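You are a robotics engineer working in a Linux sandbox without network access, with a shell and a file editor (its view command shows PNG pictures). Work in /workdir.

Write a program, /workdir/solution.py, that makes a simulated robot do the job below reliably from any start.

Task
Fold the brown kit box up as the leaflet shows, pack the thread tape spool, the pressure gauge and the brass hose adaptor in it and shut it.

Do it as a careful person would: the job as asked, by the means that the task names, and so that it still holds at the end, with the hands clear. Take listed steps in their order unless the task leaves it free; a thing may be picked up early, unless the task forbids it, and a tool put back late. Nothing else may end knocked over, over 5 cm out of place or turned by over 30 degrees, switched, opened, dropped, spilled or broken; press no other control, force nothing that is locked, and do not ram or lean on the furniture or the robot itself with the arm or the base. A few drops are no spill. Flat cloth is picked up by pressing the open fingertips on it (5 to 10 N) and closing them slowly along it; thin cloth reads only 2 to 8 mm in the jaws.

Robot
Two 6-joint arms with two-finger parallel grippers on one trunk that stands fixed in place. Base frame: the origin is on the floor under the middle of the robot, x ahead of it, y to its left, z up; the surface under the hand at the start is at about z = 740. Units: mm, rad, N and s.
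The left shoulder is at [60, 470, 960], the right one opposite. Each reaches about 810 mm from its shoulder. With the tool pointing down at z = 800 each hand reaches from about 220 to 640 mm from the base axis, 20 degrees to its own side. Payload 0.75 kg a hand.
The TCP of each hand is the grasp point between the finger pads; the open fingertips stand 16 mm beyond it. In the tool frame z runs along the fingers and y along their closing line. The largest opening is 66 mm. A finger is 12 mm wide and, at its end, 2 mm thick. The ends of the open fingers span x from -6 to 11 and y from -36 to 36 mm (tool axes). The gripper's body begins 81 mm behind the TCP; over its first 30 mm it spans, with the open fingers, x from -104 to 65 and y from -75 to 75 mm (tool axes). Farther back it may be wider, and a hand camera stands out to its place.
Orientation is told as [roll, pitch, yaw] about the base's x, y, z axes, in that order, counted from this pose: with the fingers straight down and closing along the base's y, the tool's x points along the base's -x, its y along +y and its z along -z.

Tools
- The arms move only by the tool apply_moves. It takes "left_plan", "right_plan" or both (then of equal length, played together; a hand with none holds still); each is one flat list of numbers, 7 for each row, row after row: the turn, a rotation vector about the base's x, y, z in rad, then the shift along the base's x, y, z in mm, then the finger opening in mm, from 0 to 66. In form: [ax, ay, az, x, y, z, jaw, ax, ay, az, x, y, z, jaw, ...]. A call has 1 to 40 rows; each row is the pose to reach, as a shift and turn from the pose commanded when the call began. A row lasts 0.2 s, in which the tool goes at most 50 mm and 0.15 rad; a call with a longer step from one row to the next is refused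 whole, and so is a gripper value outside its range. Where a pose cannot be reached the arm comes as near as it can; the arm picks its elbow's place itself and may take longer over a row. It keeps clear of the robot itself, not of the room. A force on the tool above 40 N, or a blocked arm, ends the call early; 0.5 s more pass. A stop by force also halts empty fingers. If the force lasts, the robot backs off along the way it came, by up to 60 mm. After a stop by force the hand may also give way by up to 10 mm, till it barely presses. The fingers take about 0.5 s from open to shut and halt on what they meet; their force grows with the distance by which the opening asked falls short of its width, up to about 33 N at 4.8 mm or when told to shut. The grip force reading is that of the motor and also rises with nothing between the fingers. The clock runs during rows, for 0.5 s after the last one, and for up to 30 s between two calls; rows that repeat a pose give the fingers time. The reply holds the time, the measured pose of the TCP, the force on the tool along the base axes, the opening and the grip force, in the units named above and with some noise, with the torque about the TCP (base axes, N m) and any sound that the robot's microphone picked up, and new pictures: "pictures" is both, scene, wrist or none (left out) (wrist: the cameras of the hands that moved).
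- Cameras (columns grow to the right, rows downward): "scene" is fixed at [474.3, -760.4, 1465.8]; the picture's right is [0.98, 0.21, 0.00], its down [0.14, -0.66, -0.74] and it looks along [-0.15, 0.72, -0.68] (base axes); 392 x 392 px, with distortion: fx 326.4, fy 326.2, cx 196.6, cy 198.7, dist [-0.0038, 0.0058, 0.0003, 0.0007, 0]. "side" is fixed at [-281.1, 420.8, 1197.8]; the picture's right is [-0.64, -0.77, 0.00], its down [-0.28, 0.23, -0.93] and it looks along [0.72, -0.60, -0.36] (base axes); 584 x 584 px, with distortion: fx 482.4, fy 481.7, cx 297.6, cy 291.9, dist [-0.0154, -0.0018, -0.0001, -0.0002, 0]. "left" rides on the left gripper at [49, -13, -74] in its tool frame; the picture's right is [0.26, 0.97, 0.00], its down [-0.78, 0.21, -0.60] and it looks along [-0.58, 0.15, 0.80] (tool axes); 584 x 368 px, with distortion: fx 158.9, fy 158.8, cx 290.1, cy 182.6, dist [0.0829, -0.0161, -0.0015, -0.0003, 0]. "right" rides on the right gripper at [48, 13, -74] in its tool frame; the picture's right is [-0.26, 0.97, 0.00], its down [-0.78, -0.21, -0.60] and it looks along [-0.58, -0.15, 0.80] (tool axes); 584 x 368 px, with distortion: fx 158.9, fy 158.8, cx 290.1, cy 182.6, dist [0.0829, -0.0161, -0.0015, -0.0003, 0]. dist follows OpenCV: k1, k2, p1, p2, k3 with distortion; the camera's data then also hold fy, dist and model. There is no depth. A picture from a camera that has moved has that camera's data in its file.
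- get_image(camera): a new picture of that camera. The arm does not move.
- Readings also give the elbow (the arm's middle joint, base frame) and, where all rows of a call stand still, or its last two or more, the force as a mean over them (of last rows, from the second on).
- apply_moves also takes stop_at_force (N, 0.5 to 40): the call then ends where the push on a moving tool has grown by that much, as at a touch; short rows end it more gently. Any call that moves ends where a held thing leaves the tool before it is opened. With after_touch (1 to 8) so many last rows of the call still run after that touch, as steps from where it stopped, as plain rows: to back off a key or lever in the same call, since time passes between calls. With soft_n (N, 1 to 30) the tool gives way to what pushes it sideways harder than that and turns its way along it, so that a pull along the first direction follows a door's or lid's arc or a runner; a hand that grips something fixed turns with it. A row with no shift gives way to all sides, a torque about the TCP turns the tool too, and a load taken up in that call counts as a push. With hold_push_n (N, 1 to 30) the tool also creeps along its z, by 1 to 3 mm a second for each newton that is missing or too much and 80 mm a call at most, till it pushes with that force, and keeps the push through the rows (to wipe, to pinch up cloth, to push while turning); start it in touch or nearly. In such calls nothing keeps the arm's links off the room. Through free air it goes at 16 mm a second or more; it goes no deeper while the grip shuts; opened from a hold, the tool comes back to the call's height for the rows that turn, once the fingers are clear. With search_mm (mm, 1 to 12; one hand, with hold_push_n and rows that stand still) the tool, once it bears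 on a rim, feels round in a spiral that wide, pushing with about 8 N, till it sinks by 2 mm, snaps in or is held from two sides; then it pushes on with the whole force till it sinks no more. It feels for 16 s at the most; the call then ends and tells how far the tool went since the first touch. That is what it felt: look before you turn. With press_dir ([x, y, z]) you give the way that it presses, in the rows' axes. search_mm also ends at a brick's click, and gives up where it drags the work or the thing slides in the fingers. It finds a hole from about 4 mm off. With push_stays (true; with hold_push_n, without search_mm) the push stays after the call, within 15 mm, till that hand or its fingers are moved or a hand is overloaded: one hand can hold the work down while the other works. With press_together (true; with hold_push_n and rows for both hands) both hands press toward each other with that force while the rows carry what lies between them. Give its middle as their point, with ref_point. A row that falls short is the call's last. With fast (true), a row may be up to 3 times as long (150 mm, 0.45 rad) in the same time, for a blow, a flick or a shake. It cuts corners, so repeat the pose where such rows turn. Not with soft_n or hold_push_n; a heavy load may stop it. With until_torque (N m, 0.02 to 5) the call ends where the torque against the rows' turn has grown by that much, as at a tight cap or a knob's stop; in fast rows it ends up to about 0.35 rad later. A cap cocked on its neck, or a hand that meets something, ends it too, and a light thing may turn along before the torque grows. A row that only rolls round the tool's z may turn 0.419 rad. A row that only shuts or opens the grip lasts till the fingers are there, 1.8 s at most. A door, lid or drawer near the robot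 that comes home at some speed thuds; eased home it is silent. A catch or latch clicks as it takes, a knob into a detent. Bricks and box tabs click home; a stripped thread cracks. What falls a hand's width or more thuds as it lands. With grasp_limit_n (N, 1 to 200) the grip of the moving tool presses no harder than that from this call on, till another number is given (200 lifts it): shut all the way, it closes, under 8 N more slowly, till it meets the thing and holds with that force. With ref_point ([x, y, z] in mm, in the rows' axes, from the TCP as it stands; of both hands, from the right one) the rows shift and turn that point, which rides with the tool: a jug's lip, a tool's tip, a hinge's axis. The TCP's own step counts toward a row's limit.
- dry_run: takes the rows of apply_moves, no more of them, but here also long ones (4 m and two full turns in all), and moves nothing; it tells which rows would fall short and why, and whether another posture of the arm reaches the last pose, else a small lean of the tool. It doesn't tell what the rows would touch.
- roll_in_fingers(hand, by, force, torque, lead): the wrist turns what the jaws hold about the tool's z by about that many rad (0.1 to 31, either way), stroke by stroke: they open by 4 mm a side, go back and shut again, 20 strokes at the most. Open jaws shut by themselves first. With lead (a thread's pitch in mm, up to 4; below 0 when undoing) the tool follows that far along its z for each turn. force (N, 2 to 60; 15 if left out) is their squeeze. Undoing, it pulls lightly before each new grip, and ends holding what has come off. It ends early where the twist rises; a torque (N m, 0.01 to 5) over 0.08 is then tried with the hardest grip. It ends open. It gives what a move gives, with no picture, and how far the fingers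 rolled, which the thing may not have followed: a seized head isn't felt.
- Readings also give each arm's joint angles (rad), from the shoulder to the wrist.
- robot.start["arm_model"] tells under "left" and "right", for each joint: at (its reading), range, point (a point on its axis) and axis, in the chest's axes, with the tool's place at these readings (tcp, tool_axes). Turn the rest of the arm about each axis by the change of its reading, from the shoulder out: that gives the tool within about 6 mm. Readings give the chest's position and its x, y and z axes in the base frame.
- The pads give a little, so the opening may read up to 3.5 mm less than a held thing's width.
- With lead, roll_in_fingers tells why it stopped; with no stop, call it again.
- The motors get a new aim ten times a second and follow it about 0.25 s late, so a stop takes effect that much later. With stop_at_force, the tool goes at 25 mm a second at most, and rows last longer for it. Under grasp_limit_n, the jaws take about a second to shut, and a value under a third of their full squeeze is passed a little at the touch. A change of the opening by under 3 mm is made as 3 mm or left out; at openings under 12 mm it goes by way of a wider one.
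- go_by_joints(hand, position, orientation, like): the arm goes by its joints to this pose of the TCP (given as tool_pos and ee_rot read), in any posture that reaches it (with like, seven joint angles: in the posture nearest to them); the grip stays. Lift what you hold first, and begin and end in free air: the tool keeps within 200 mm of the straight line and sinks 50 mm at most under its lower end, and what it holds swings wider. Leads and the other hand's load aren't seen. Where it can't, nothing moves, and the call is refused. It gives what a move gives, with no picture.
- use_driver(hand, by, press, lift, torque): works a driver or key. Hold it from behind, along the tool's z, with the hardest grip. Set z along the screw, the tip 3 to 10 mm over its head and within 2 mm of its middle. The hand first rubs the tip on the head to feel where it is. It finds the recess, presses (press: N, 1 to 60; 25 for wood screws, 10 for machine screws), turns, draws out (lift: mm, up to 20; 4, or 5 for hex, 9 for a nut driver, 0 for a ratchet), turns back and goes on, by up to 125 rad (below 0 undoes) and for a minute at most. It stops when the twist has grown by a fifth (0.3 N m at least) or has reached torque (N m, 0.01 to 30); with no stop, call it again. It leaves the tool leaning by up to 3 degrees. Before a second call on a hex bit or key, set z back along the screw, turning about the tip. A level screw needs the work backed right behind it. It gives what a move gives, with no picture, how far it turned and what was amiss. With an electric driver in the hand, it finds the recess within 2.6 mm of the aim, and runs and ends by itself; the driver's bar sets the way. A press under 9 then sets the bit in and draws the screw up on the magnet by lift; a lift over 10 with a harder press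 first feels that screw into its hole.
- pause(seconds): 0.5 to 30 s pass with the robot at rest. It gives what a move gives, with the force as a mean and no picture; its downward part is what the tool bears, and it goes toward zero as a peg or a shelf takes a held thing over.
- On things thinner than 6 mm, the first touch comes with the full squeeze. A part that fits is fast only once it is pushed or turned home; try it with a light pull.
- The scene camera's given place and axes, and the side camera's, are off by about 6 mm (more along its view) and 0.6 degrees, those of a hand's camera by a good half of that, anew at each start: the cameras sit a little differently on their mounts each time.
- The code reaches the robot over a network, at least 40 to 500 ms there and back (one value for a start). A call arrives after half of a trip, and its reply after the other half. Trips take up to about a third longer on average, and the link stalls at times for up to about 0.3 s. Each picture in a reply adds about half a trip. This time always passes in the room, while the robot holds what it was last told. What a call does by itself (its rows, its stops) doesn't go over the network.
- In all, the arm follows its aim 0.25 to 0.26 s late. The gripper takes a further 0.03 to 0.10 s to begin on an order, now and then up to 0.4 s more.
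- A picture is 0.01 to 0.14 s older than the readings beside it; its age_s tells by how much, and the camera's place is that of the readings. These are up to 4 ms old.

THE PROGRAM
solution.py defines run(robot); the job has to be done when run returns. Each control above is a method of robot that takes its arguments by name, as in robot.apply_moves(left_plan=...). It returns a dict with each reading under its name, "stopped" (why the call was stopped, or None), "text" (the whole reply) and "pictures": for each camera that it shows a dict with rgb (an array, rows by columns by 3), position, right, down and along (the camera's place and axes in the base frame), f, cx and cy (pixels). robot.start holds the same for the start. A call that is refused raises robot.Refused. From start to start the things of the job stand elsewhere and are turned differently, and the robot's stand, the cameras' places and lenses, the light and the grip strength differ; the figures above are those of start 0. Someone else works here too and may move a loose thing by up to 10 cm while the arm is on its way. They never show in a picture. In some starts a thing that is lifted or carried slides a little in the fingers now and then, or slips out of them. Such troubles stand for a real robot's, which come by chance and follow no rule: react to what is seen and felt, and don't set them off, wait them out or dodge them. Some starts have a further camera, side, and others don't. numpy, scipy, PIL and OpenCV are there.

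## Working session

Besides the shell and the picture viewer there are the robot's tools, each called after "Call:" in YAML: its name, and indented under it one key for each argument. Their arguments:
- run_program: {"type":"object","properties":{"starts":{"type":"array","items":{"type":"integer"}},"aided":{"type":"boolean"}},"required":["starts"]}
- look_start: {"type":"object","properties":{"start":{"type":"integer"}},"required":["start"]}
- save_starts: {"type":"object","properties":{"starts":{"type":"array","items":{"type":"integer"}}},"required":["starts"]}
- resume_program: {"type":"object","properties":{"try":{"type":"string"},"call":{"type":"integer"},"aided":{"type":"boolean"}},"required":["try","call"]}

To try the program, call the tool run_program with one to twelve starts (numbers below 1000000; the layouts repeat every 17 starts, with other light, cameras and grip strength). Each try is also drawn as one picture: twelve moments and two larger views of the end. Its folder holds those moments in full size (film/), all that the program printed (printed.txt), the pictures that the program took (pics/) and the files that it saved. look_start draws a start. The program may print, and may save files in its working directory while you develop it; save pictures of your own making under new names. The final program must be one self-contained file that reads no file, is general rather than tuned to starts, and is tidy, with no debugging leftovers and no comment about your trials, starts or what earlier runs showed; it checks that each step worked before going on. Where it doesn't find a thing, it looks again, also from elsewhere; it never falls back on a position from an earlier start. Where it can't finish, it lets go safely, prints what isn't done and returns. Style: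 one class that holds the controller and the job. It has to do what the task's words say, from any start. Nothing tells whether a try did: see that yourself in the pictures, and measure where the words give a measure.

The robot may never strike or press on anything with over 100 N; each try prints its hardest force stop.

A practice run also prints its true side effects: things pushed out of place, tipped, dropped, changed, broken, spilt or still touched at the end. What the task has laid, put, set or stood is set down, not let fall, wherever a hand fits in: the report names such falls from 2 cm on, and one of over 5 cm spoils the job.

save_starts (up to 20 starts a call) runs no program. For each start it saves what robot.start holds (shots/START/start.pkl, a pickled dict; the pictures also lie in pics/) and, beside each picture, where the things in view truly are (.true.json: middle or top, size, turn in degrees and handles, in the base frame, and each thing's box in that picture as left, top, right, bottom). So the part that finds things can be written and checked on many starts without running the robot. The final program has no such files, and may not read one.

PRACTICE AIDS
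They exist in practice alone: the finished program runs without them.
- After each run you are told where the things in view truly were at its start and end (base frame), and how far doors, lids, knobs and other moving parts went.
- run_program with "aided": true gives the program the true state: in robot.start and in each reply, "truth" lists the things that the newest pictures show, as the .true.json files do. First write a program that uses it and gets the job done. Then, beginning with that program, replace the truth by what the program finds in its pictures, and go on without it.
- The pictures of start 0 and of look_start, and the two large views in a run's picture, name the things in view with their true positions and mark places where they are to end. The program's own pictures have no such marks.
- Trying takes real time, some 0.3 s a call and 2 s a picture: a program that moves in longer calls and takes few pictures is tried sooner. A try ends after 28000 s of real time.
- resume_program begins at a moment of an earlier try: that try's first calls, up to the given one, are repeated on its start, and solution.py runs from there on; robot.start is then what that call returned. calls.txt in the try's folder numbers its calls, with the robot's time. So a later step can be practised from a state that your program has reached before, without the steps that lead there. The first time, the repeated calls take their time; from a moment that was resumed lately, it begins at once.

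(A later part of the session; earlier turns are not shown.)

```bash
cd /workdir && sed -n 520,1075p part_job.py
```

```text
    @staticmethod
    def pad_end(axes, way, jaw=PUSH_JAW):
        """From the middle of the open fingertips to the lower corner of the pad that lies toward a way."""
        corners = (FINGER_END[[0, 3]] + Y * jaw / 2 * np.sign(axes[:, 1] @ way)) @ axes.T
        return corners[corners[:, 2].argmin()]

    def pad_stances(self, way, leans, jaw=PUSH_JAW):
        """Ways to push against a direction with one pad of the open jaws: axes, the pad's end, dislike."""
        toward = np.degrees(np.arctan2(-way[1], -way[0]))
        options = [(lean, aside, roll) for lean in leans for aside in range(-36, 37, 9) for roll in (90, 270)]
        axes = np.array([leaning(toward, lean) @ DOWN @ turn(way * np.radians(aside)) @ leaning(0, 0, toward + roll)
                         for lean, aside, roll in options])
        return (axes, np.array([self.pad_end(a, way, jaw) for a in axes]),
                np.array([(lean / 30) ** 2 + (aside / 30) ** 2 for lean, aside, _ in options]))

    def steer(self, point, way):
        """What to add to each newton of a push so that it points toward the holding hand."""
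        aside, reach = np.cross(Z, way), self.pose(self.holder)[1] - point
        return aside * np.clip(reach @ aside / max(-reach @ way, 1), -.27, .27)

    def lift(self, hand, name, edge, hinge, end, pushes, states):
        """Put the pad on the table beside a flat panel, push at its edge and raise it by friction about a hinge.

        The pushes are those along the panel, at first and at last, and across it. That the pad has a hold shows
        in the jaws being forced open a little. Afterwards, see which of some states the creases spring back to.
        """
        def holds():
            return self.reading[hand + '_opening'] > idle + .25 + pushes[1] / 50

        (start, way, _), idle = self.spot(name, edge, {hinge: 0}), self.reading[hand + '_opening']
        outside = start + way * 7 - Z * HALF - end
        self.move(hand, [(None, outside + 7 * Z)])
        J = self.jacobian(hand, self.aim[hand])[:3]
        pushes = np.minimum(pushes, 68 / np.linalg.norm(J @ (way @ J / STIFF)))
        self.move(hand, [(None, outside, None, -5 * Z), (None, outside - way * 7),
                         (None, None, None, -pushes[0] * way - 3.5 * Z)], 4, free=False, rest=2)
        self.probe(hand, 'at edge')
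        if holds():
            stops, radius = [], (start - self.frames()[hinge][2]) @ way
            angles = np.degrees(np.cumsum(np.minimum(1.2 + np.arange(40) * .2, 4.4)) / radius)
            for angle in angles[angles < LIFT_ANGLE]:
                point, out, face = self.spot(name, edge, {hinge: angle})
                stops.append((None, point - face * HALF - out * min(4, angle / 7) - end, None,
                              face * pushes[2] * min(1, angle / 16) - out * np.interp(angle / LIFT_ANGLE, (.3, .9), pushes[:2])))
            self.move(hand, stops, 4.5, free=False)
            self.probe(hand, 'lifted')
        self.assume(states[len(states) // 3 * holds()], 3)
        self.move(hand, [(None, self.pose(hand, self.aim[hand])[1] + way * 10 + 6 * Z, None, np.zeros(3)),
                         (None, outside + way * 28 + 45 * Z)], 10, pictures='wrist')
        self.loosen(3, .02)
        shot = self.shot(hand, self.reading)
        self.likeliest(shot, states, np.zeros(len(states)))
        self.fit([shot], (4, 2.5, 2))
        self.note('rests', hinge, self.folds()[hinge], self.true_folds().get(hinge))
        self.probe(hand, 'rest', False)

    def give_up_posture(self, hand):
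        """Where a pad has slipped off again and again, the arm is to stand otherwise at the next try."""
        self.futile[hand].append(self.aim[hand])
        self.let_go(self.holder)
        return False

    def heel(self, name, angle):
        """The turn by which the hand leans back as it presses a panel over."""
        return turn(self.frames()[name][3] * -np.radians(np.clip((angle - 85) * .35, 0, 24)))

    def push_stops(self, name, edge, axes, end, first, last, crease, pry):
        """With the pad under a panel's raised edge, swing the panel from one angle to another."""
        angles = np.linspace(first, last, int((last - first) / 11) + 2)
        aside, stops = self.steer(*self.spot(name, edge, {name: 0})[:2]), []
        for angle, (point, out, face) in zip(angles, self.arc(name, edge, angles)):
            under = axes[:, 2] if axes[:, 2] @ face < 0 else -out
            tip = point - face * HALF + under * np.clip((point[2] - TABLE - 4) * .8, 0, 13)
            strut, heel = np.interp(angle, (20, 80), (7, 0)), self.heel(name, angle)
            push = crease * (1 + angle / 300) + np.interp(angle, (last - 14, last + 1), (0, pry))
            stops.append((heel @ axes, tip - heel @ end, None, (aside - out) * strut + face * push))
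        return [stops[0][:2]] + stops

    def pushing(self, name):
        """The ways to raise a flat panel and press it over."""
        fold = OVERFOLDS[name]
        start, way, _ = self.spot(name, fold.edge, {name: 0})
        inset = np.array(fold.further) - np.array(PANELS[name][2]) * 13
        tips = [start + way * 10, start + way * 35 + 45 * Z] + [p for p, _, _ in self.arc(name, inset, (20, 90, 120, fold.most))]
        heels = np.array([self.heel(name, a) for a in (0, 0, 20, 90, 120, fold.most)])
        axes, ends, dislike = self.pad_stances(way, (7, 13))
        return track(heels @ axes[:, None], tips - apply(heels, ends[:, None]), PUSH_JAW, dislike)._replace(push=-LIFT_PUSHES[1] * way)

    def overfold(self, name):
        """Raise a flat panel by its edge and press it so far over that it springs back to where it is to stand."""
        fold = OVERFOLDS[name]
        hand, _, axes = self.hold_for(self.pushing(name), fold.spots, 22)
        start, way, _ = self.spot(name, fold.edge, {name: 0})
        end = self.pad_end(axes, way)
        self.approach(hand, axes, start + way * 14 + Z * (self.spot(name, fold.edge)[0][2] - TABLE + 30) - end, PUSH_JAW)
        ears = [ear for ear in HINGES if PANELS[ear][0] == name]
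        if self.folds()[name] > 3:
            self.measure([self.shot(hand, self.reading)], name, np.arange(0, 89, 4.0), ears)
        for push in LIFT_PUSHES:
            if self.folds()[name] < 12:
                self.lift(hand, name, fold.edge, name, end, (push, 9, fold.crease), [{name: angle} for angle in range(0, 56, 4)])
        if self.folds()[name] <= 9:
            return self.give_up_posture(hand)
        self.press_over(hand, name, axes, end)
        for ear in ears:
            self.expect(ear, -30, 10)
        return self.stands(name)

    def press_over(self, hand, name, axes, end):
        """Get the pad under a raised panel, press it over until the finger's place tells that it is far enough, and leave."""
        fold, way = OVERFOLDS[name], self.spot(name, (0, 0), {name: 0})[1]
        harder = self.count(name)
        goal, first = fold.most + 3 * harder, min(self.folds()[name], 60) * .8
        stops = self.push_stops(name, fold.further, axes, end, first, goal - 22 * (not fold.dwell), fold.crease, fold.pry * (1 + harder / 8))
        self.move(hand, [(None, stops[0][1] + way * 15)], 10)
        self.expect(name, fold.rest, 6)
        self.move(hand, stops, 7, free=False, rest=2)
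        self.probe(hand, 'pressed')
        if (self.pose(hand)[1] - stops[-1][1])[2] < -10:
            raise RuntimeError(f'the {name} was not under the finger')
        (hinge, axis), pad = self.frames()[name][2:], stops[-1][0] @ axes.T @ end
        for _ in range(4):
            if fold.dwell:
                self.wait(1.5)
            reach = self.pose(hand)[1] + pad - hinge
            missing = goal - np.degrees(np.arctan2(reach[2], reach @ way))
            self.note('angle', goal - missing)
            if missing < 3:
                break
            swing = turn(axis * np.radians(min(missing, 14)) * (not fold.pry))
            self.move(hand, [(None, hinge + swing @ (self.pose(hand, self.aim[hand])[1] + pad - hinge) - pad, None,
                              swing @ self.load[hand] + .3 * fold.pry * unit(self.load[hand]))], 4, free=False, rest=2)
        if fold.dwell:
            self.wait(fold.dwell)
        self.probe(hand, 'dwelt')
        stops, back = [], np.linspace(fold.most - 20, fold.most * .45, 4)
        for angle, (point, _, face) in zip(back, self.arc(name, np.array(fold.further) - np.array(PANELS[name][2]) * 13, back)):
            heel = self.heel(name, angle)
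            stops.append((heel @ axes, point - face * 6 - heel @ end, None, np.zeros(3)))
        self.move(hand, stops + [(None, stops[-1][1] + 40 * Z)], 12)

    def ear_poses(self, name, angles):
        """How the tool may pinch an ear from above as that turns through some angles: axes, fingertips, dislike."""
        side, sign = PANELS[name][0], int(name[-1] + '1')
        options = [(lean, flip) for lean in (-16, -8, 0, 8, 16) for flip in (1, -1)]
        grasps = np.array([about(2, np.radians(lean)) @ np.c_[Y * flip * -sign, Z * flip, -sign * X] for lean, flip in options])
        folds = [{name: a, side: 88} for a in angles]
        return (np.array([self.frames(f)[name][0] for f in folds]) @ grasps[:, None],
                np.array([self.spot(name, (sign * 118.5, PANELS[name][2][1] * 101.3), f)[0] for f in folds]),
                np.array([(lean / 20) ** 2 for lean, _ in options]))

    def turning(self, name):
        axes, tips, dislike = self.ear_poses(name, np.r_[self.folds()[name], np.linspace(self.folds()[name], 148, 6)])
        return track(axes, tips + np.eye(7)[0, :, None] * Z * 45, 20, dislike)

    def fold_ear(self, name):
        """Pinch an ear and turn it about its crease, far enough that it stays across the box."""
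        hand, index, axes = self.hold_for(self.turning(name), EAR_SPOTS, 12)
        self.approach(hand, axes, self.ear_poses(name, [self.folds()[name]])[1][0] + 45 * Z, 40)
        axes, tips, _ = self.ear_poses(name, np.linspace(self.folds()[name], 148, 15))
        self.move(hand, [(axes[index, 0], tips[0])], 12)
        self.move(hand, [(None, None, 12), (None, None, 0), (), ()] + list(zip(axes[index], tips)), 10, free=False, rest=2)
        self.probe(hand, 'turned')
        self.wait(5)
        axes, tips, _ = self.ear_poses(name, [130, 110, 95, 86])
        self.expect(name, 87, 6)
        self.move(hand, list(zip(axes[index], tips)) + [(None, None, 30), (), (), (None, tips[-1] + 45 * Z)], 12)
        return self.stands(name)

    def tilt(self, angle):
        """The turn by which a tool comes to point further toward the lid."""
        return turn(self.box()[0][:, 0] * np.radians(angle))

    @staticmethod
    def front_chain(total):
        """How the two creases above the upright front wall share a turn."""
        top = min(total * .8, 94)
        return {'front': 90.5, 'top': top, 'inner': total - top}

    def fold_front(self):
        """Raise the front wall, roll the inner wall over the ears and press its tabs home."""
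        course = ((10, -167, 3), (10, -192, 48), (38, -186, 10), (38, -66, 88), (30, -47, 42), (20, -47, 29), (0, -56, 12))
        way = -self.box()[0][:, 1]
        axes, _, dislike = self.pad_stances(way, (0,))
        ways = track(np.array([self.tilt(lean) for lean, _, _ in course]) @ axes[:, None],
                     [self.at(0, y, z) for _, y, z in course], 36, dislike)._replace(
            push=-11 * way, alone=1, stages=[self.front_chain(total) for total in (20, 40, 60, 85, 114)])
        hand, _, steep = self.hold_for(ways, FRONT_SPOTS, 21, 3.5)
        axes, self.heard = self.tilt(-10) @ steep, ''
        if self.folds()['top'] + self.folds()['inner'] < 50:
            end = self.pad_end(steep, -self.box()[0][:, 1])
            self.approach(hand, steep, self.at(0, -184, 55) - end, PUSH_JAW)
            for push in LIFT_PUSHES:
                if not self.front_is_clear():
                    self.lift(hand, 'inner', (0, -171.9), 'front', end, (push - 3, 7, 2), LIFTED_STATES)
            if not self.front_is_clear():
                return self.give_up_posture(hand)
            self.raise_front(hand, axes)
        else:
            self.close_front(hand, axes)
        self.roll_inner(hand, axes)
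        self.pinch_front(hand, axes)
        return self.front_is_locked()

    def front_is_locked(self):
        """Whether the tabs have clicked and the front wall is seen to stand; without a click it stands by friction alone."""
        clicked = 'click' in self.heard
        if clicked:
            self.assume(FRONT_STATES[0], 3)
        return self.recognise(FRONT_STATES, 200 if clicked else -400, (-150, 60)) and clicked

    def front_is_clear(self):
        """Whether the inner wall's edge is so far off the table that a finger gets under it."""
        return self.spot('inner', (0, -171.9))[0][2] > TABLE + 15

    def raise_front(self, hand, axes):
        """With the back of the far finger under the inner wall's edge, swing the front wall up against the ears."""
        tool, slope, across = self.tilt(38) @ axes, self.tilt(38 - 23) @ -Z, self.tilt(38) @ self.box()[0][:, 1]
        stops = [(tool, self.at(0, -195, 40), 0), (None, self.at(0, -188, 12))]
        for i, angle in enumerate(np.linspace(self.folds()['front'], 88, 12)):
            point, out, face = self.spot('inner', (0, -171.9), {'front': angle, 'top': self.folds()['top'] + 7 * bool(i), 'inner': 5 * bool(i)})
            jaw = np.interp(angle, (50, 88), (0, 56))
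            tip = point - face * HALF + (slope if slope @ face < 0 else -out) * np.clip(point[2] - TABLE - 7, 0, 19)
            stops.append((None, tip - across * (2 + jaw / 2), jaw, (face * 2.6 - out * np.interp(angle, (35, 75), (4, 0))) * bool(i)))
        self.move(hand, stops[:2], 14)
        self.move(hand, stops[2:], 7, free=False, rest=0)
        self.expect('front', 88, 3)
        self.probe(hand, 'front up')

    def close_front(self, hand, axes):
        """Push a front wall whose inner wall is already bent up against the ears with the near finger."""
        tool = self.tilt(38) @ axes
        end, stops = self.pad_end(tool, -self.box()[0][:, 1], 66), []
        self.approach(hand, tool, self.at(0, -140, 85) - end, 66)
        for angle in np.linspace(min(self.folds()['front'], 80) - 12, 91, 7):
            point, _, face = self.spot('front', (0, -102), {'front': angle})
            stops.append((None, point - face * HALF - end, None, face * np.interp(angle, (45, 90), (0, 6.5)) * bool(stops)))
        self.move(hand, stops, 7, free=False, rest=0)
        self.expect('front', 90, 3)
        self.probe(hand, 'front up')

    def roll_inner(self, hand, axes):
        """Bend the inner wall over the ears with the far finger while the near one comes to back the front wall."""
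        back, first, stops = self.box()[0][:, 1], min(self.folds()['top'] + self.folds()['inner'] + 12, 102), []
        for total in np.linspace(first, 114, int((114 - first) / 12) + 2):
            chain, lean = self.front_chain(total), self.tilt(np.interp(total, (45, 90, 114), (38, 29, 20)))
< truncated lines 247-294 >
...------------------------------------

    def cradle(self, axes, back, lid, jaw):
        """Where the fingertips go to have one on the lid and the other behind the back wall."""
        point, out, face = self.spot('lid', (0, 162.7), {'back': back, 'lid': lid})
        return point - face * (HALF + .5) - axes[:, 1] * np.sign(axes[:, 1] @ out) * (jaw / 2 + 1)

    def lid_stances(self, toward, lean):
        """Ways to lean the tool along the box's y, with the jaws closing in that plane: axes, dislike."""
        options = [(aside, roll) for aside in range(-24, 25, 8) for roll in (0, 180)]
        return (self.box()[0] @ np.array([leaning(toward, lean, roll) @ about(1, np.radians(aside)) for aside, roll in options]),
                np.array([(aside / 18) ** 2 for aside, _ in options]))

    @staticmethod
    def lid_chain(total):
        """How the creases of back wall and lid share a turn."""
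        lid = max(total - 90, min(total * .28, 12))
        return {'back': total - lid, 'lid': lid}

    def flap_poses(self, axes, totals):
        """The tool's axes and fingertips as they pinch the flap while the lid is turned up by some angles."""
        return [(self.tilt(total) @ axes, self.spot('flap', (0, 265), self.lid_chain(total))[0]) for total in totals]

    def raise_lid(self):
        """Pinch the flap and turn the lid up by it, so far that it springs back to stand clear of the table."""
        first, last = self.folds()['back'] + self.folds()['lid'], 60 + 6 * self.count('lid')
        axes, dislike = self.lid_stances(-90, 90 - self.folds()['flap'])
        tools, tips = zip(*self.flap_poses(axes, (first, first, 30, last)))
        tips = np.array(tips) + np.eye(4)[0, :, None] * 50 * self.spot('flap', (0, 0))[1]
        hand, _, axes = self.hold_for(track(np.stack(tools, 1), tips, 28, dislike), BASE_SPOTS, 14)
        tip = self.flap_poses(axes, [first])[0][1]
        self.approach(hand, axes, tip - 50 * axes[:, 2], 28)
        poses = self.flap_poses(self.tilt(-first) @ axes, np.r_[np.linspace(first, last, 15), np.linspace(last, last * .42, 5)])
        self.move(hand, poses[:1], 10)
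        self.move(hand, [(None, None, 12), (None, None, 0), (), ()], free=False)
        self.probe(hand, 'pinched')
        self.expect('back', 22, 5)
        self.move(hand, poses[:15], 12, free=False, rest=5)
        self.probe(hand, 'lifted')
        tool, tip = poses[-1]
        self.move(hand, poses[15:] + [(None, None, 40), (), (), (None, tip - 45 * tool[:, 2])], 12)
        return self.lid_is_raised()

    def lid_is_raised(self):
        self.expect('lid', 1, 3)
        return self.inspect('back', np.arange(0, 49, 3.0), LID, unit(self.box()[0] @ [0, -.5, -1])) > 15

    def shut_lid(self):
        """Swing the back wall and the lid up, tuck the flap in behind the inner wall and press the lid home."""
        (rear, dislike), (fore, _) = self.lid_stances(-90, 42), self.lid_stances(90, 50)
        rear = track(rear, [self.at(0, y, z) for y, z in ((280, 30), (90, 150), (48, 55), (46, 32))], 30, dislike)
        fore = track(fore, [self.at(0, y, z) for y, z in ((-66, 53), (-108, 125), (-27, 59))], 8, dislike)
        hand, rear, fore, index, other = self.team_up(rear._replace(takes=LID), fore)
        front, axes = OTHER[hand], rear.axes[index, 0]
        self.approach(front, fore.axes[other, 0], self.at(0, -84, 85), 8)
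        self.move(front, [(None, self.at(0, -68, 62))])
        self.holder = front
        self.move(front, [(None, self.at(0, -65.5, 51)), (None, None, None, -14 * Z)], 4, free=False)
        self.bring_lid(hand, axes)
        self.holder = None
        self.move(front, [(None, self.at(0, -68, 55), None, np.zeros(3)), (None, self.at(0, -105, 65), 0)], 12, rest=0)
        self.tuck_flap(hand, front, axes)
        return self.lid_is_shut()

    def lid_is_shut(self):
        """Whether the lid is seen to lie flat on the box."""
        for hand in HANDS:
            self.park(hand)
        flap = min(self.folds()['flap'], 58)
        return self.recognise([{'back': back, 'lid': lid, 'flap': 85 if lid > 80 else flap} for back, lid in LID_STATES], 100, (-70, 130))

    def bring_lid(self, hand, axes):
        """Get behind the raised lid and push it on until the open fingers cradle it half shut."""
        first, stops = int(np.clip(self.folds()['back'] + self.folds()['lid'] - 8, 9, 100)), []
        for total in (*range(first, 105, 10), 110):
            face = self.spot('lid', (0, 228), self.lid_chain(total))[2]
            y = np.interp(total, (10, 40, 80, 110), (234, 224, 215, 175))
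            stops.append((axes, self.behind('lid', (0, y), self.lid_chain(total), self.finger_skin(axes)), None,
                          face * 280 / (y - 117.7 + 51 * (total < 95))))
        away = self.box()[0] @ [0, 1, .1]
        self.approach(hand, axes, stops[0][1] + 55 * away, 0)
        self.assume({'back': max(50, self.folds()['back']), 'lid': max(12, self.folds()['lid'])}, 6)
        self.move(hand, [(None, stops[0][1])] + stops, 12, free=False)
        self.probe(hand, 'up')
        self.move(hand, [(axes, self.cradle(axes, 90, lid, jaw), jaw, self.spot('lid', (0, 0), {'back': 90, 'lid': lid})[2] * force)
                         for lid, jaw, force in ((28, 20, 5), (38, 45, 6), (48, 57, 6), (58, 57, 6))]
                  + [(None, None, None, -6 * Z)], 10, free=False)
        self.probe(hand, 'cradle')
        if self.shortfall(hand)[2] > 6:
            raise RuntimeError('the lid is blocked')
        self.assume({'back': 90, 'lid': 59, 'flap': self.folds()['flap']}, 3)

    def tuck_flap(self, hand, front, axes):
        """With one hand on the lid, bend the flap in with the other and lower both until it is behind the inner wall."""
        def on_flap(back, lid, flap, off):
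            point, _, face = self.spot('flap', (0, 267.6), {'back': back, 'lid': lid, 'flap': flap})
            return point - face * (HALF + 1 + off), face

        self.move(front, [(None, self.at(0, -110, 125))], 12, pictures='wrist')
        self.loosen(2, .01)
        shots = [self.shot(front, self.reading)]
        self.fit(shots)
        self.probe(front, 'over flap', False)
        way, tool = self.box()[0][:, 1], self.pose(front, self.aim[front])[0]
        start = [self.folds()[name] for name in ('back', 'lid', 'flap')]
        self.move(front, [(None, on_flap(*start, 14)[0])], 12)
        rows = {hand: [], front: []}
        course = np.array([(*start, 0, 5), (88, 61, 80, 4, 5), (88, 65, 108, 9, 5), (88, 78, 104, 9, 8)])
        for back, lid, flap, push, press in np.concatenate([np.linspace(a, b, 7)[1:] for a, b in zip(course, course[1:])]):
            tip, face = on_flap(back, lid, flap, 0)
            rows[front].append((self.joints_for(front, tool, tip), 0, face * push))
            rows[hand].append((self.joints_for(hand, axes, self.cradle(axes, back, lid, 57)), 57, -press * Z - .6 * push * (face @ way) * way))
        self.play(rows, free=False, rest=2)
        self.probe(front, 'in')
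        tip = self.pose(front)[1]
        self.play({front: self.rows_along(front, [(None, tip - way * 5, None, np.zeros(3)), (None, tip - way * 50 + Z * 12)], 5),
                   hand: [(self.aim[hand], 57, -8 * Z)]}, free=False)
        self.probe(front, 'out')
        self.move(hand, [(axes, self.cradle(axes, 89, 84, 57), 57, -11 * Z)], 4, free=False, pictures='wrist')
        self.probe(hand, '84')
        self.move(front, [(None, self.at(0, -80, 90)), (None, self.at(0, -45, 85))], 12)
        self.move(front, [(None, self.at(0, -42, 66), None, -2 * Z), (None, self.at(0, -42, 53), None, -4 * Z)], 3, free=False, rest=2)
        self.probe(front, 'home')
        self.move(hand, [(None, None, None, np.zeros(3)), (None, self.at(0, 75, 110)), (None, self.at(0, 135, 140))], 10, free=False)
        self.move(front, [(None, None, None, np.zeros(3)), (None, self.at(0, -60, 115))], 10)
        self.assume({'back': 88, 'lid': 94}, 3)
        self.loosen(6, .04)

    # ---- the job --------------------------------------------------------------------------

    def survey(self):
        """Find the leaflet, the blank, the table's edges and the parts, and calibrate the arms on the blank."""
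        self.calibrate_mounts()
        shots = [self.shot(camera, self.robot.start) for camera in self.fixed]
        self.find_leaflet(shots)
        for hand in HANDS:
            self.park(hand)
        shots += [self.shot(camera) for camera in self.fixed]
        place, agreement = self.find_box(shots, [420, 100, 0], (180, 340, np.pi), (20, 20, np.pi / 24))
        for spot in ((400, 150), (400, -150)):
            if agreement < .4:
                shots.append(self.look_at(placed(ring(150, 0), (*spot, 0)), [], (380, 450)))
                place, agreement = self.find_box(shots, [420, 100, 0], (180, 340, np.pi), (20, 20, np.pi / 24))
        if agreement < .4:
            raise RuntimeError('the blank is not to be seen')
        self.calibrate(shots, place)
        self.find_leaflet(shots)
        known = []
        for hand in HANDS:
            for _ in range(3):
                shots.append(self.look_at(self.footprint(self.place()), known, (230, 330, 450), hands=[hand]))
            self.park(hand)
        end_for_end = np.r_[self.at(0, PANELS['flap'][3][1][1] + PANELS['inner'][3][0][1], 0)[:2], place[2] + np.pi]
        if self.calibrate(shots, min((place, end_for_end), key=lambda guess: self.calibrate(shots, guess))) > .4:
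            raise RuntimeError('the blank is not clearly to be seen')
        self.find_table(shots)
        for name in PARTS:
            if not self.spot_part(name, shots, least=1.1):
                self.seek_part(name)

    def withdraw(self):
        """Set down what is being carried, let go of the card, back both hands off and park them."""
        carrier, self.carrier, self.holder = self.carrier, None, None
        self.play({hand: self.rows_along(hand, [(*self.pose(hand), None, np.zeros(3))], 10) for hand in HANDS}, free=False)
        if carrier and self.reading[carrier + '_opening'] > 15:
            tip = self.pose(carrier)[1]
            for height in np.arange(tip[2] - 8, TABLE + 4, -8):
                self.move(carrier, [(None, np.r_[tip[:2], height])], free=False)
                if self.pose(carrier)[1][2] > height + 7:
                    break
        for hand in HANDS:
            axes, tip = self.pose(hand)
            if tip[2] < TABLE + 120:
                back = tip - axes[:, 2] * 35
                self.move(hand, [(axes, tip + 2 * Z, min(66, self.reading[hand + '_opening'] + 14)), (), (), (None, (tip + back) / 2, 66),
                                 (), (None, back), (None, back + 55 * Z + 20 * unit(tip - self.pose(OTHER[hand])[1]))],
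                          10, grasp_limit_n=200)
        for hand in HANDS:
            self.park(hand)

    def recover(self):
        """Get the hands clear and find the box and the parts again."""
        self.withdraw()
        if not self.done:
            return
        shots = [self.shot(camera) for camera in self.fixed]
        place, agreement = self.find_box(shots, self.place(), (130, 130, .65), (14, 14, .08))
        if agreement < .5 * len(shots):
            place, agreement = max((place, agreement), self.find_box(shots, [420, 50, 0], (200, 400, np.pi), (20, 20, np.pi / 24)),
                                   key=lambda found: found[1])
        if agreement > .3:
            self.believe(place)
            self.fit(shots)
        self.watch_box([self.look_at(self.footprint(self.place()), [], (290, 380))])
        for name in PARTS:
            if name not in self.packed:
                self.seek_part(name)

    def repeat(self, what, step, check, *details):
        """Do a step until it has worked; after any trouble set things straight and check how far it got."""
        if what in self.done: return  # dev
        trouble = False
        for _ in range(12):
            try:
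                if trouble:
                    self.recover()
                if trouble and check and check(*details) or step(*details):
                    self.done.append(what)
                    self.futile = {hand: [] for hand in HANDS}
                    self.note('DONE', what)
                    self.keep(what)
                    return
                trouble = False
                self.note('AGAIN', what)
            except (RuntimeError, self.robot.Refused) as error:
                print(f'While trying to {what}: {error}.')
                trouble = True
        raise RuntimeError(f'could not {what}')

    def in_turn(self, names, ways, spots, step):
        """Fold some panels, each time the one that is easiest to get at, and see that the first ones have stayed so."""
        left = list(names)
        left = [name for name in left if f'fold the {name}' not in self.done]  # dev
        name = names[-1]  # dev
        while left:
            name = min(left, key=lambda n: self.plan_team(ways(n), self.holding(spots(n), ways(n)))[0])
            self.repeat(f'fold the {name}', step, self.stands, name)
            left.remove(name)
        for other in names:
            if other != name:
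                self.repeat(f'keep the {other} up', lambda n: self.stands(n) or step(n), None, other)

    def work(self):
        self.repeat('find the things', lambda: self.survey() or True, None)
        for name in PARTS:
            self.repeat(f'get at the {name}', self.fetch, None, name)
        self.in_turn(('side-', 'side+'), self.pushing, lambda name: OVERFOLDS[name].spots, self.overfold)
        self.in_turn([name for name in HINGES if 'ear' in name], self.turning, lambda name: EAR_SPOTS, self.fold_ear)
        self.repeat('lock the front wall', self.fold_front, self.front_is_locked)
        self.repeat('fold the flap', self.overfold, self.stands, 'flap')
        self.in_turn(('wing-', 'wing+'), self.pushing, lambda name: OVERFOLDS[name].spots, self.overfold)
        self.repeat('raise the lid', self.raise_lid, self.lid_is_raised)
        for name in PARTS:
            self.repeat(f'pack the {name}', self.pack, None, name)
        self.repeat('check the contents', self.check_contents, None)
        self.repeat('shut the lid', self.shut_lid, self.lid_is_shut)

    def run(self):
        """Do the job, get the hands clear whatever has happened, and tell how it stands."""
        try:
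            self.work()
            print('The box is folded, packed and shut.')
        except RuntimeError as error:
            print(f'The job is not finished: I {error}, nor what comes after that. Done: {", ".join(self.done) or "nothing"}.')
        for _ in range(3):
            try:
                return self.withdraw()
            except (RuntimeError, self.robot.Refused) as error:
                print(f'While getting the hands clear: {error}.')


def run(robot):
    KitBoxJob(robot).run()
```

```bash
cd /workdir && cat part_head.py && cat ed.py
```

```text
"""Fold the kit box, pack the spool, the gauge and the adaptor in it and shut it.

Lengths are in mm, angles of the card in degrees, everything else in radians.
The box frame lies in the middle of the base: x along its long side, y toward the lid.
"""
import re
from collections import Counter, namedtuple

import cv2
import numpy as np
from scipy.sparse import coo_matrix
from scipy.sparse.csgraph import dijkstra
from scipy.spatial import ConvexHull
from scipy.spatial.transform import Rotation

HANDS = ('left', 'right')
OTHER = {'left': 'right', 'right': 'left'}
X, Y, Z = np.eye(3)
TABLE = 740.0
SLAB = 35.0                                  # the table top's thickness: its edge has the colour of the mat
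PLATE = (200.0, 876.0)                       # the robot's own plate reaches to this x and z
PUSH_JAW = 30.0                              # the opening when one pad pushes a panel
LIFT_PUSHES = (14.0, 16.0, 17.0)             # how hard it pushes at a panel's edge to lift it by friction, try by try
LIFT_ANGLE = 46.0                            # and how far it lifts the panel
BRACE = 0.6                                  # the share of a push that the holding hand takes up
HALF = 1.4                                   # half the thickness of the card

# The arms: links, limits, joint friction (as lag) and joint stiffness (N mm / rad).
UPPER, FORE, HAND = np.array([59.5, 0, 300.0]), 300.0, 199.7
Q_LOW = np.array([-3.05, -1.81, 0.04, -3.05, 0.15, -3.05])
Q_HIGH = np.array([3.05, 1.22, 3.10, 3.05, 2.19, 3.05])
PLAY = np.array([3.9, 11.8, 8.0, 2.7, 2.6, 5.5]) / 1000
STIFF = np.array([75, 265, 200, 55, 200, 15]) * 1000.0
DOWN = np.diag([-1.0, 1.0, -1.0])            # the tool pointing straight down
TIP = np.array([4.3, 0, 15.7])               # from the TCP to the middle of the fingertips

# The gripper as balls (x, y, z, radius) about TIP; those of a finger move with the jaw.
FINGER_BALLS = np.array([[0, 1, -5, 6], [-1, 4, -16, 9], [-2, 8, -32, 14], [-3, 13, -52, 20], [-4, 17, -76, 25]])
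BODY_BALLS = np.array([[-4, -56, -110, 26], [-4, -20, -110, 28], [-4, 20, -110, 28], [-4, 56, -110, 26],
                       [44, -10, -94, 21], [44, 10, -94, 21], [-85, 0, -135, 38], [-45, 0, -140, 32],
                       [-4, 0, -150, 36], [-4, 0, -185, 38], [-4, 0, -218, 46]])
# Corners of one finger about TIP, y from its pad: at its end and 30 mm up.
FINGER_END = np.array([[4.9, 0, 0.4], [4.9, 2, 0.4], [-4.9, 2, -0.4], [-4.9, 0, -0.4]])
FINGER_UP = np.array([[10.7, 0, -30], [10.7, 14.5, -30], [-15.6, 14.5, -30], [-15.6, 0, -30]])


def mirrored(half):
    return half + [(-x, y) for x, y in half[::-1]]


# The blank: name -> parent, a point of the crease, the way the panel lies from it, outline.
PANELS = {
    'base': (None, (0, 0), (0, 1), mirrored([(81.5, -66.6), (81.5, 66.6)])),
    'front': ('base', (0, -66.6), (0, -1), mirrored([(81.5, -117.5), (81.5, -66.6)])),
    'top': ('front', (0, -117.5), (0, -1), mirrored([(79.5, -124.4), (79.5, -117.5)])),
    'inner': ('top', (0, -124.4), (0, -1), mirrored([(77, -171.9), (79.3, -124.4)])),
    'back': ('base', (0, 66.6), (0, 1), mirrored([(80.3, 66.6), (80.3, 117.7)])),
    'lid': ('back', (0, 117.7), (0, 1), mirrored([(77.5, 117.7), (77.5, 240.6)])),
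    'flap': ('lid', (0, 240.6), (0, 1), mirrored([(72.3, 240.6), (60.5, 282.6)])),
}
for end, sign in (('+', 1), ('-', -1)):
    for name, parent, crease, way, corners in (
            ('side', 'base', (81.5, 0), (1, 0), [(81.5, -63.3), (132.9, -63.3), (132.9, 63.3), (81.5, 63.3)]),
            ('front ear', 'side' + end, (0, -63.3), (0, -1),
             [(83.1, -121.4), (121, -121.4), (130.9, -101.4), (130.9, -63.3), (83.1, -63.3)]),
            ('back ear', 'side' + end, (0, 63.3), (0, 1),
             [(83.1, 63.3), (130.9, 63.3), (130.9, 101.4), (121, 121.4), (83.1, 121.4)]),
            ('wing', 'lid', (77.3, 0), (1, 0),
             [(77.3, 122.5), (94.7, 130.8), (109.8, 150.7), (120.1, 171.2), (120.1, 216.8), (77.3, 233.5)])):
        PANELS[name + end] = (parent, (sign * crease[0], crease[1]), (sign * way[0], way[1]),
                              [(sign * x, y) for x, y in corners][::sign])
NAMES = list(PANELS)
HINGES = NAMES[1:]
LID = ('lid', 'flap', 'wing+', 'wing-')

# The panels that are raised by their edge and pressed over: where they are lifted and where pushed on,
# the spots (x, y, dislike) at which the other hand may hold the card down, the angle to press them to,
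# the crease's force at the edge, the extra force at the end and the seconds that it is kept up,
# and the angle that they spring back to and the least that will do.
Overfold = namedtuple('Overfold', 'edge further spots most crease pry dwell rest least')
OVERFOLDS = {'flap': Overfold((0, 282.6), (0, 282.6), [(x, y, ((y - 195) / 30) ** 2 + (x / 15) ** 2)
                                                       for x in (-20, 0, 20) for y in (150, 170, 190)], 108, 4.8, 0, 0, 57, 45)}
for end, sign in (('+', 1), ('-', -1)):
    OVERFOLDS['side' + end] = Overfold((sign * 132.9, 25), (sign * 132.9, -20), [
        (-sign * x, y, ((y - 30) / 45) ** 2) for x in (20, 40, 58) for y in (15, 40, 55, 80)], 155, 3.8, 8, 8, 93, 87.5)
    OVERFOLDS['wing' + end] = Overfold((sign * 120.1, 190), (sign * 120.1, 200), [
        (-sign * x, y, ((y - 180) / 40) ** 2 + (x / 60) ** 2) for x in (10, 25, 40) for y in (140, 160, 180, 205, 225)], 158, 3.6, 0, 8, 96, 89)
EAR_SPOTS = [(x, y, .3 * (abs(y) > 60)) for x in (-40, 0, 40) for y in (-150, -95, -30, 30, 95, 150, 200)]
BASE_SPOTS = [(x, y, (x / 60) ** 2 + ((y - 20) / 50) ** 2) for x in (-30, 0, 30) for y in (-5, 20, 45)]
FRONT_SPOTS = [(x, y, (x / 40) ** 2 + ((y - 5) / 22) ** 2) for x in (-25, 0, 25) for y in (5, 16, 27)]

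# How the front wall's and the lid's creases may be found to stand after a try, first as they should.
FRONT_STATES = [{'front': front, 'top': top, 'inner': inner} for top, inner, fronts in (
    (80, 99, [89]), (58, 45, (42, 50, 58)), (45, 12, (42, 50)), (18, 0, range(8, 60, 8)), (0, 0, range(0, 50, 8))) for front in fronts]
LIFTED_STATES = [{'front': front, 'top': top, 'inner': 0} for front, top in ((0, 0), (0, 6), (6, 6), (9, 7), (7, 17), (12, 15), (18, 17))]
LID_STATES = ((88, 94), (88, 81), (88, 70), (88, 56), (88, 42), (54, 54), (51, 42), (50, 28), (50, 12), (36, 3), (24, 1), (13, 1))

MAT = np.array([85.0, 125.0, 100.0])         # the colour of the table's mat, to which pictures are balanced
# The leaflet's board: half its width, its height, and how far it leans back from its foot.
LEAFLET = (210.0, 265.0, 135.0)
# The parts: radius, height, width in the jaws, and what speaks for or against them on their top: stuff, radius, weight.
PARTS = {
    'adaptor': (20.0, 22.0, 36.0, (('polish', 13.5, .7), ('white', 4, -.7), ('white', 25, -1.5), ('red', 23, -1.5))),
    'spool': (27.0, 18.0, 54.0, (('red', 23.5, .7),)),
    'gauge': (21.5, 21.0, 43.0, (('white', 6, .35), ('white', 14, .35), ('dark', 5, -.5), ('white', 26, -1.2), ('red', 24.5, -.6))),
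}
# Where they go in the box (x, y, the stem's yaw), and along which yaw the jaws close there.
BERTHS = {'adaptor': ((8, 30, 0), 0), 'spool': ((-38, -3, 0), np.pi / 2), 'gauge': ((42, -10, np.pi), np.pi / 2)}
STEM = 37.0                                  # how far the gauge's stem reaches from the middle of its dial

# What is estimated from the pictures: the errors of arms and cameras, and the box.
SLOT, SPREAD = {}, []
for key, spread in (
        *[(hand, [.02, .015, .02, .05, .04, .045] + [2] * 3 + [1.5] * 3 + [.005] * 3) for hand in HANDS],
        *[(hand + ' here', [1.1] * 3 + [.005] * 3) for hand in HANDS],
        *[(camera, [6] * 3 + [.011] * 3) for camera in ('scene', 'side')],
        ('box', [20, 20, .1]), ('folds', [.01] * len(HINGES))):
    SLOT[key] = slice(len(SPREAD), len(SPREAD) + len(spread))
    SPREAD += spread
SPREAD = np.array(SPREAD, float)


def turn(vector):
    return Rotation.from_rotvec(vector).as_matrix()


def turn_of(matrix):
    return Rotation.from_matrix(matrix).as_rotvec()


def about(axis, angle):
    """Rotation matrices about the y (1) or z (2) axis, for any array of angles."""
    angle = np.asarray(angle, float)
    a, b = (axis + 1) % 3, (axis + 2) % 3
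    out = np.zeros(angle.shape + (3, 3))
    out[..., axis, axis] = 1
    out[..., a, a] = out[..., b, b] = np.cos(angle)
    out[..., b, a] = np.sin(angle)
    out[..., a, b] = -np.sin(angle)
    return out


def unit(v):
    return v / (np.linalg.norm(v, axis=-1, keepdims=True) + 1e-12)


def apply(matrix, v):
    return (matrix @ np.asarray(v, float)[..., None])[..., 0]


def wrap(angle):
    return (angle + np.pi) % (2 * np.pi) - np.pi


def leaning(toward, tilt, roll=0):
    """The tool tilted so that it points down and toward an azimuth, rolled first (degrees)."""
    a = np.radians(toward)
    return turn(np.radians(tilt) * np.array([np.sin(a), -np.cos(a), 0])) @ about(2, np.radians(roll)) @ DOWN


def project(view, points):
    """Pixels of points in a view; points behind the lens land far outside the picture."""
    p = (points - view['eye']) @ view['axes']
    depth = np.maximum(p[..., 2], 1e-3)
    x, y = p[..., 0] / depth, p[..., 1] / depth
    k1, k2, p1, p2, _ = view['dist']
    r2 = np.minimum(x * x + y * y, 6)
    gain = 1 + k1 * r2 + k2 * r2 * r2
    u = (x * gain + 2 * p1 * x * y + p2 * (r2 + 2 * x * x)) * view['f'] + view['cx']
    v = (y * gain + p1 * (r2 + 2 * y * y) + 2 * p2 * x * y) * view['fy'] + view['cy']
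    return np.where(((p[..., 2] < 1) | (r2 > 5))[..., None], -1e3, np.stack([u, v], -1))


def sample(image, pixels):
    pixels = np.asarray(pixels, np.float32)
    return cv2.remap(image, pixels[..., 0], pixels[..., 1], cv2.INTER_LINEAR)


def balanced(rgb, gain):
    """A picture with its colours scaled by a gain; burnt-out card gets back its red and green, burnt-out white stays white."""
    r, g, b = np.moveaxis(rgb * gain, -1, 0)
    burnt = rgb > 246
    green = np.maximum(g, 1.28 * b * burnt[..., 1])
    card = burnt[..., 0] & (b < .93 * r) & (b < 170) & (b > .66 * g)
    rest = np.maximum(np.minimum(rgb * gain, 250 * gain.min()), 190 * burnt.all(-1, keepdims=True))
    return np.where(card[..., None], np.stack([np.maximum(r, 1.13 * green), green, b], -1), rest).astype(np.float32)


def colours(image):
    """Which pixels of a balanced picture show which stuff."""
    r, g, b = np.moveaxis(image, -1, 0)
    warm, yellow = (r - g) / (r + g + 8), (g - b) / (g + b + 8)
    brass = ((warm > -.025) & (yellow - warm > np.where(g > 205, .07, .13)) & (yellow > .06) & (r > 60)
             | (warm > .04) & (yellow - warm > .17) & (r > 26))
    return {'mat': (warm < -.08) & (yellow > .02) & (g > 28),
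            'card': (warm > .02) & (yellow > .07) & (abs(yellow - warm - .02) < .1) & (r > 42),
            'brass': brass,
            'polish': brass | (g > 165) & (abs(warm + .015) < .055),
            'dark': (r < 85) & (g < 85),
            'red': ((warm - yellow > .14) | (warm > .06) & (yellow < .03)) & (r > 80),
            'white': (b > 135) & (abs(warm) < .06) & (yellow < .06)}


def grid(*ticks):
    """All combinations of the values in some lists, one to a row."""
    return np.stack(np.meshgrid(*ticks, indexing='ij'), -1).reshape(-1, len(ticks)).astype(float)


def ring(radius, height, count=12):
    return about(2, np.arange(count) * 2 * np.pi / count) @ [radius, 0, height]


def evenly(corners, count):
    """Points at even steps along the lines through some corners."""
    along = np.cumsum(np.linalg.norm(np.diff(corners, axis=0, prepend=corners[:1]), axis=1))
    return np.stack([np.interp(np.linspace(0, along[-1], count), along, column) for column in corners.T], 1)


def placed(points, places):
    """Points of a thing as they lie in the room when it stands on the table at places (x, y, yaw)."""
    places = np.asarray(places, float)
    return points @ np.swapaxes(about(2, places[..., 2]), -1, -2) + (places * [1, 1, 0] + TABLE * Z)[..., None, :]


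def best_place(score, middle, span, step, rounds=3):
    """Search a grid of places (x, y, yaw) for the highest score, then finer ones around it."""
    span, step = np.array(span, float), np.array(step, float)
    for _ in range(rounds):
        places = middle + grid(*[np.arange(-round(a / b), round(a / b) + 1) * b for a, b in zip(span, step)])
        scores = np.concatenate([score(some) for some in np.array_split(places, len(places) // 2000 + 1)])
        middle, span, step = places[scores.argmax()], np.minimum(span, step * 4 / 3), step / 3
    return middle, scores.max()


def peak(values, index):
    """The offset from an index to the top of the parabola through its neighbours, row by row."""
    rows = np.arange(len(index))
    a, b, c = (values[rows, index + k] for k in (-1, 0, 1))
    return np.clip((a - c) / np.minimum(2 * (a - 2 * b + c), -1e-6), -1, 1)


# The ways to hold the tool that the planner picks from, in the box frame: (toward, tilt, roll).
STANCES = np.array([(toward, tilt, roll) for tilt in (0, 10, 20, 30, 40, 50)
                    for toward in (range(0, 360, 30) if tilt else [0]) for roll in range(0, 360, 30)], float)
STANCE_AXES = np.array([leaning(*stance) for stance in STANCES])

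# The ways in which a hand might do a step: for each, the tool's axes and the fingertips at some
# poses, and how much it is disliked. Touching says that the fingers are meant to meet the card;
# push is the force that the hand exerts at the first pose; at so many last poses it works alone;
# the panels that it takes along are not in its way; stages are folds that the card goes through;
# and the joints are to stay off their limits by the margin.
Track = namedtuple('Track', 'axes tips jaw dislike touching push alone takes stages margin', defaults=[np.zeros(3), 0, (), (), .13])


def track(axes, tips, jaw, dislike, touching=True):
    tips = np.broadcast_to(tips, (len(axes),) + np.shape(tips)[-2:])
    axes = np.broadcast_to(axes if axes.ndim == 4 else axes[:, None], tips.shape + (3,))
    return Track(axes, tips, jaw, dislike + np.zeros(len(axes)), touching)


def carried(ways, start, goal):
    """A track as it goes along with a thing from one place (x, y, yaw) to another, or to many."""
    goal = np.asarray(goal)[..., None, None, :]
    swing = about(2, goal[..., 2] - start[2])
    return ways._replace(axes=swing @ ways.axes, tips=apply(swing, ways.tips - start * [1, 1, 0]) + goal * [1, 1, 0],
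                         push=swing[..., 0, 0, :, :] @ ways.push)


def in_company(ways):
    """A track without the poses at which the other hand has left."""
    count = ways.tips.shape[-2] - ways.alone
    return ways._replace(axes=ways.axes[..., :count, :, :], tips=ways.tips[..., :count, :], alone=0)


def hand_balls(axes, tip, jaw):
    """The centres and radii of balls that fill a gripper, the fingers first, for any array of poses."""
    finger = FINGER_BALLS + np.array([0, jaw / 2, 0, 0])
    own = np.r_[finger, finger * [1, -1, 1, 1], BODY_BALLS]
    return tip[..., None, :] + own[:, :3] @ np.swapaxes(axes, -1, -2), own[:, 3]


def likeness(q, postures):
    """How much like some postures an arm stands, for any array of joint angles."""
    return sum((np.exp(-np.linalg.norm((q - other) * [2, 2, 2, 1.5, 1.5, .7], axis=-1)) for other in postures), np.zeros(q.shape[:-1]))


def balls_at(points, radius):
    points = np.reshape(points, (-1, 3))
    return np.c_[points, np.full(len(points), radius)]


def sub(f,*pairs):
    p=f'/workdir/part_{f}.py'; s=open(p).read()
    for a,b in zip(pairs[::2],pairs[1::2]):
        assert s.count(a)==1,(s.count(a),a)
        s=s.replace(a,b)
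    open(p,'w').write(s)
def between(f,a,b,new):
    p=f'/workdir/part_{f}.py'; s=open(p).read(); assert s.count(a)==1,(s.count(a),a); i=s.index(a); j=s.index(b,i) if b else len(s)
    open(p,'w').write(s[:i]+new+s[j:])
```

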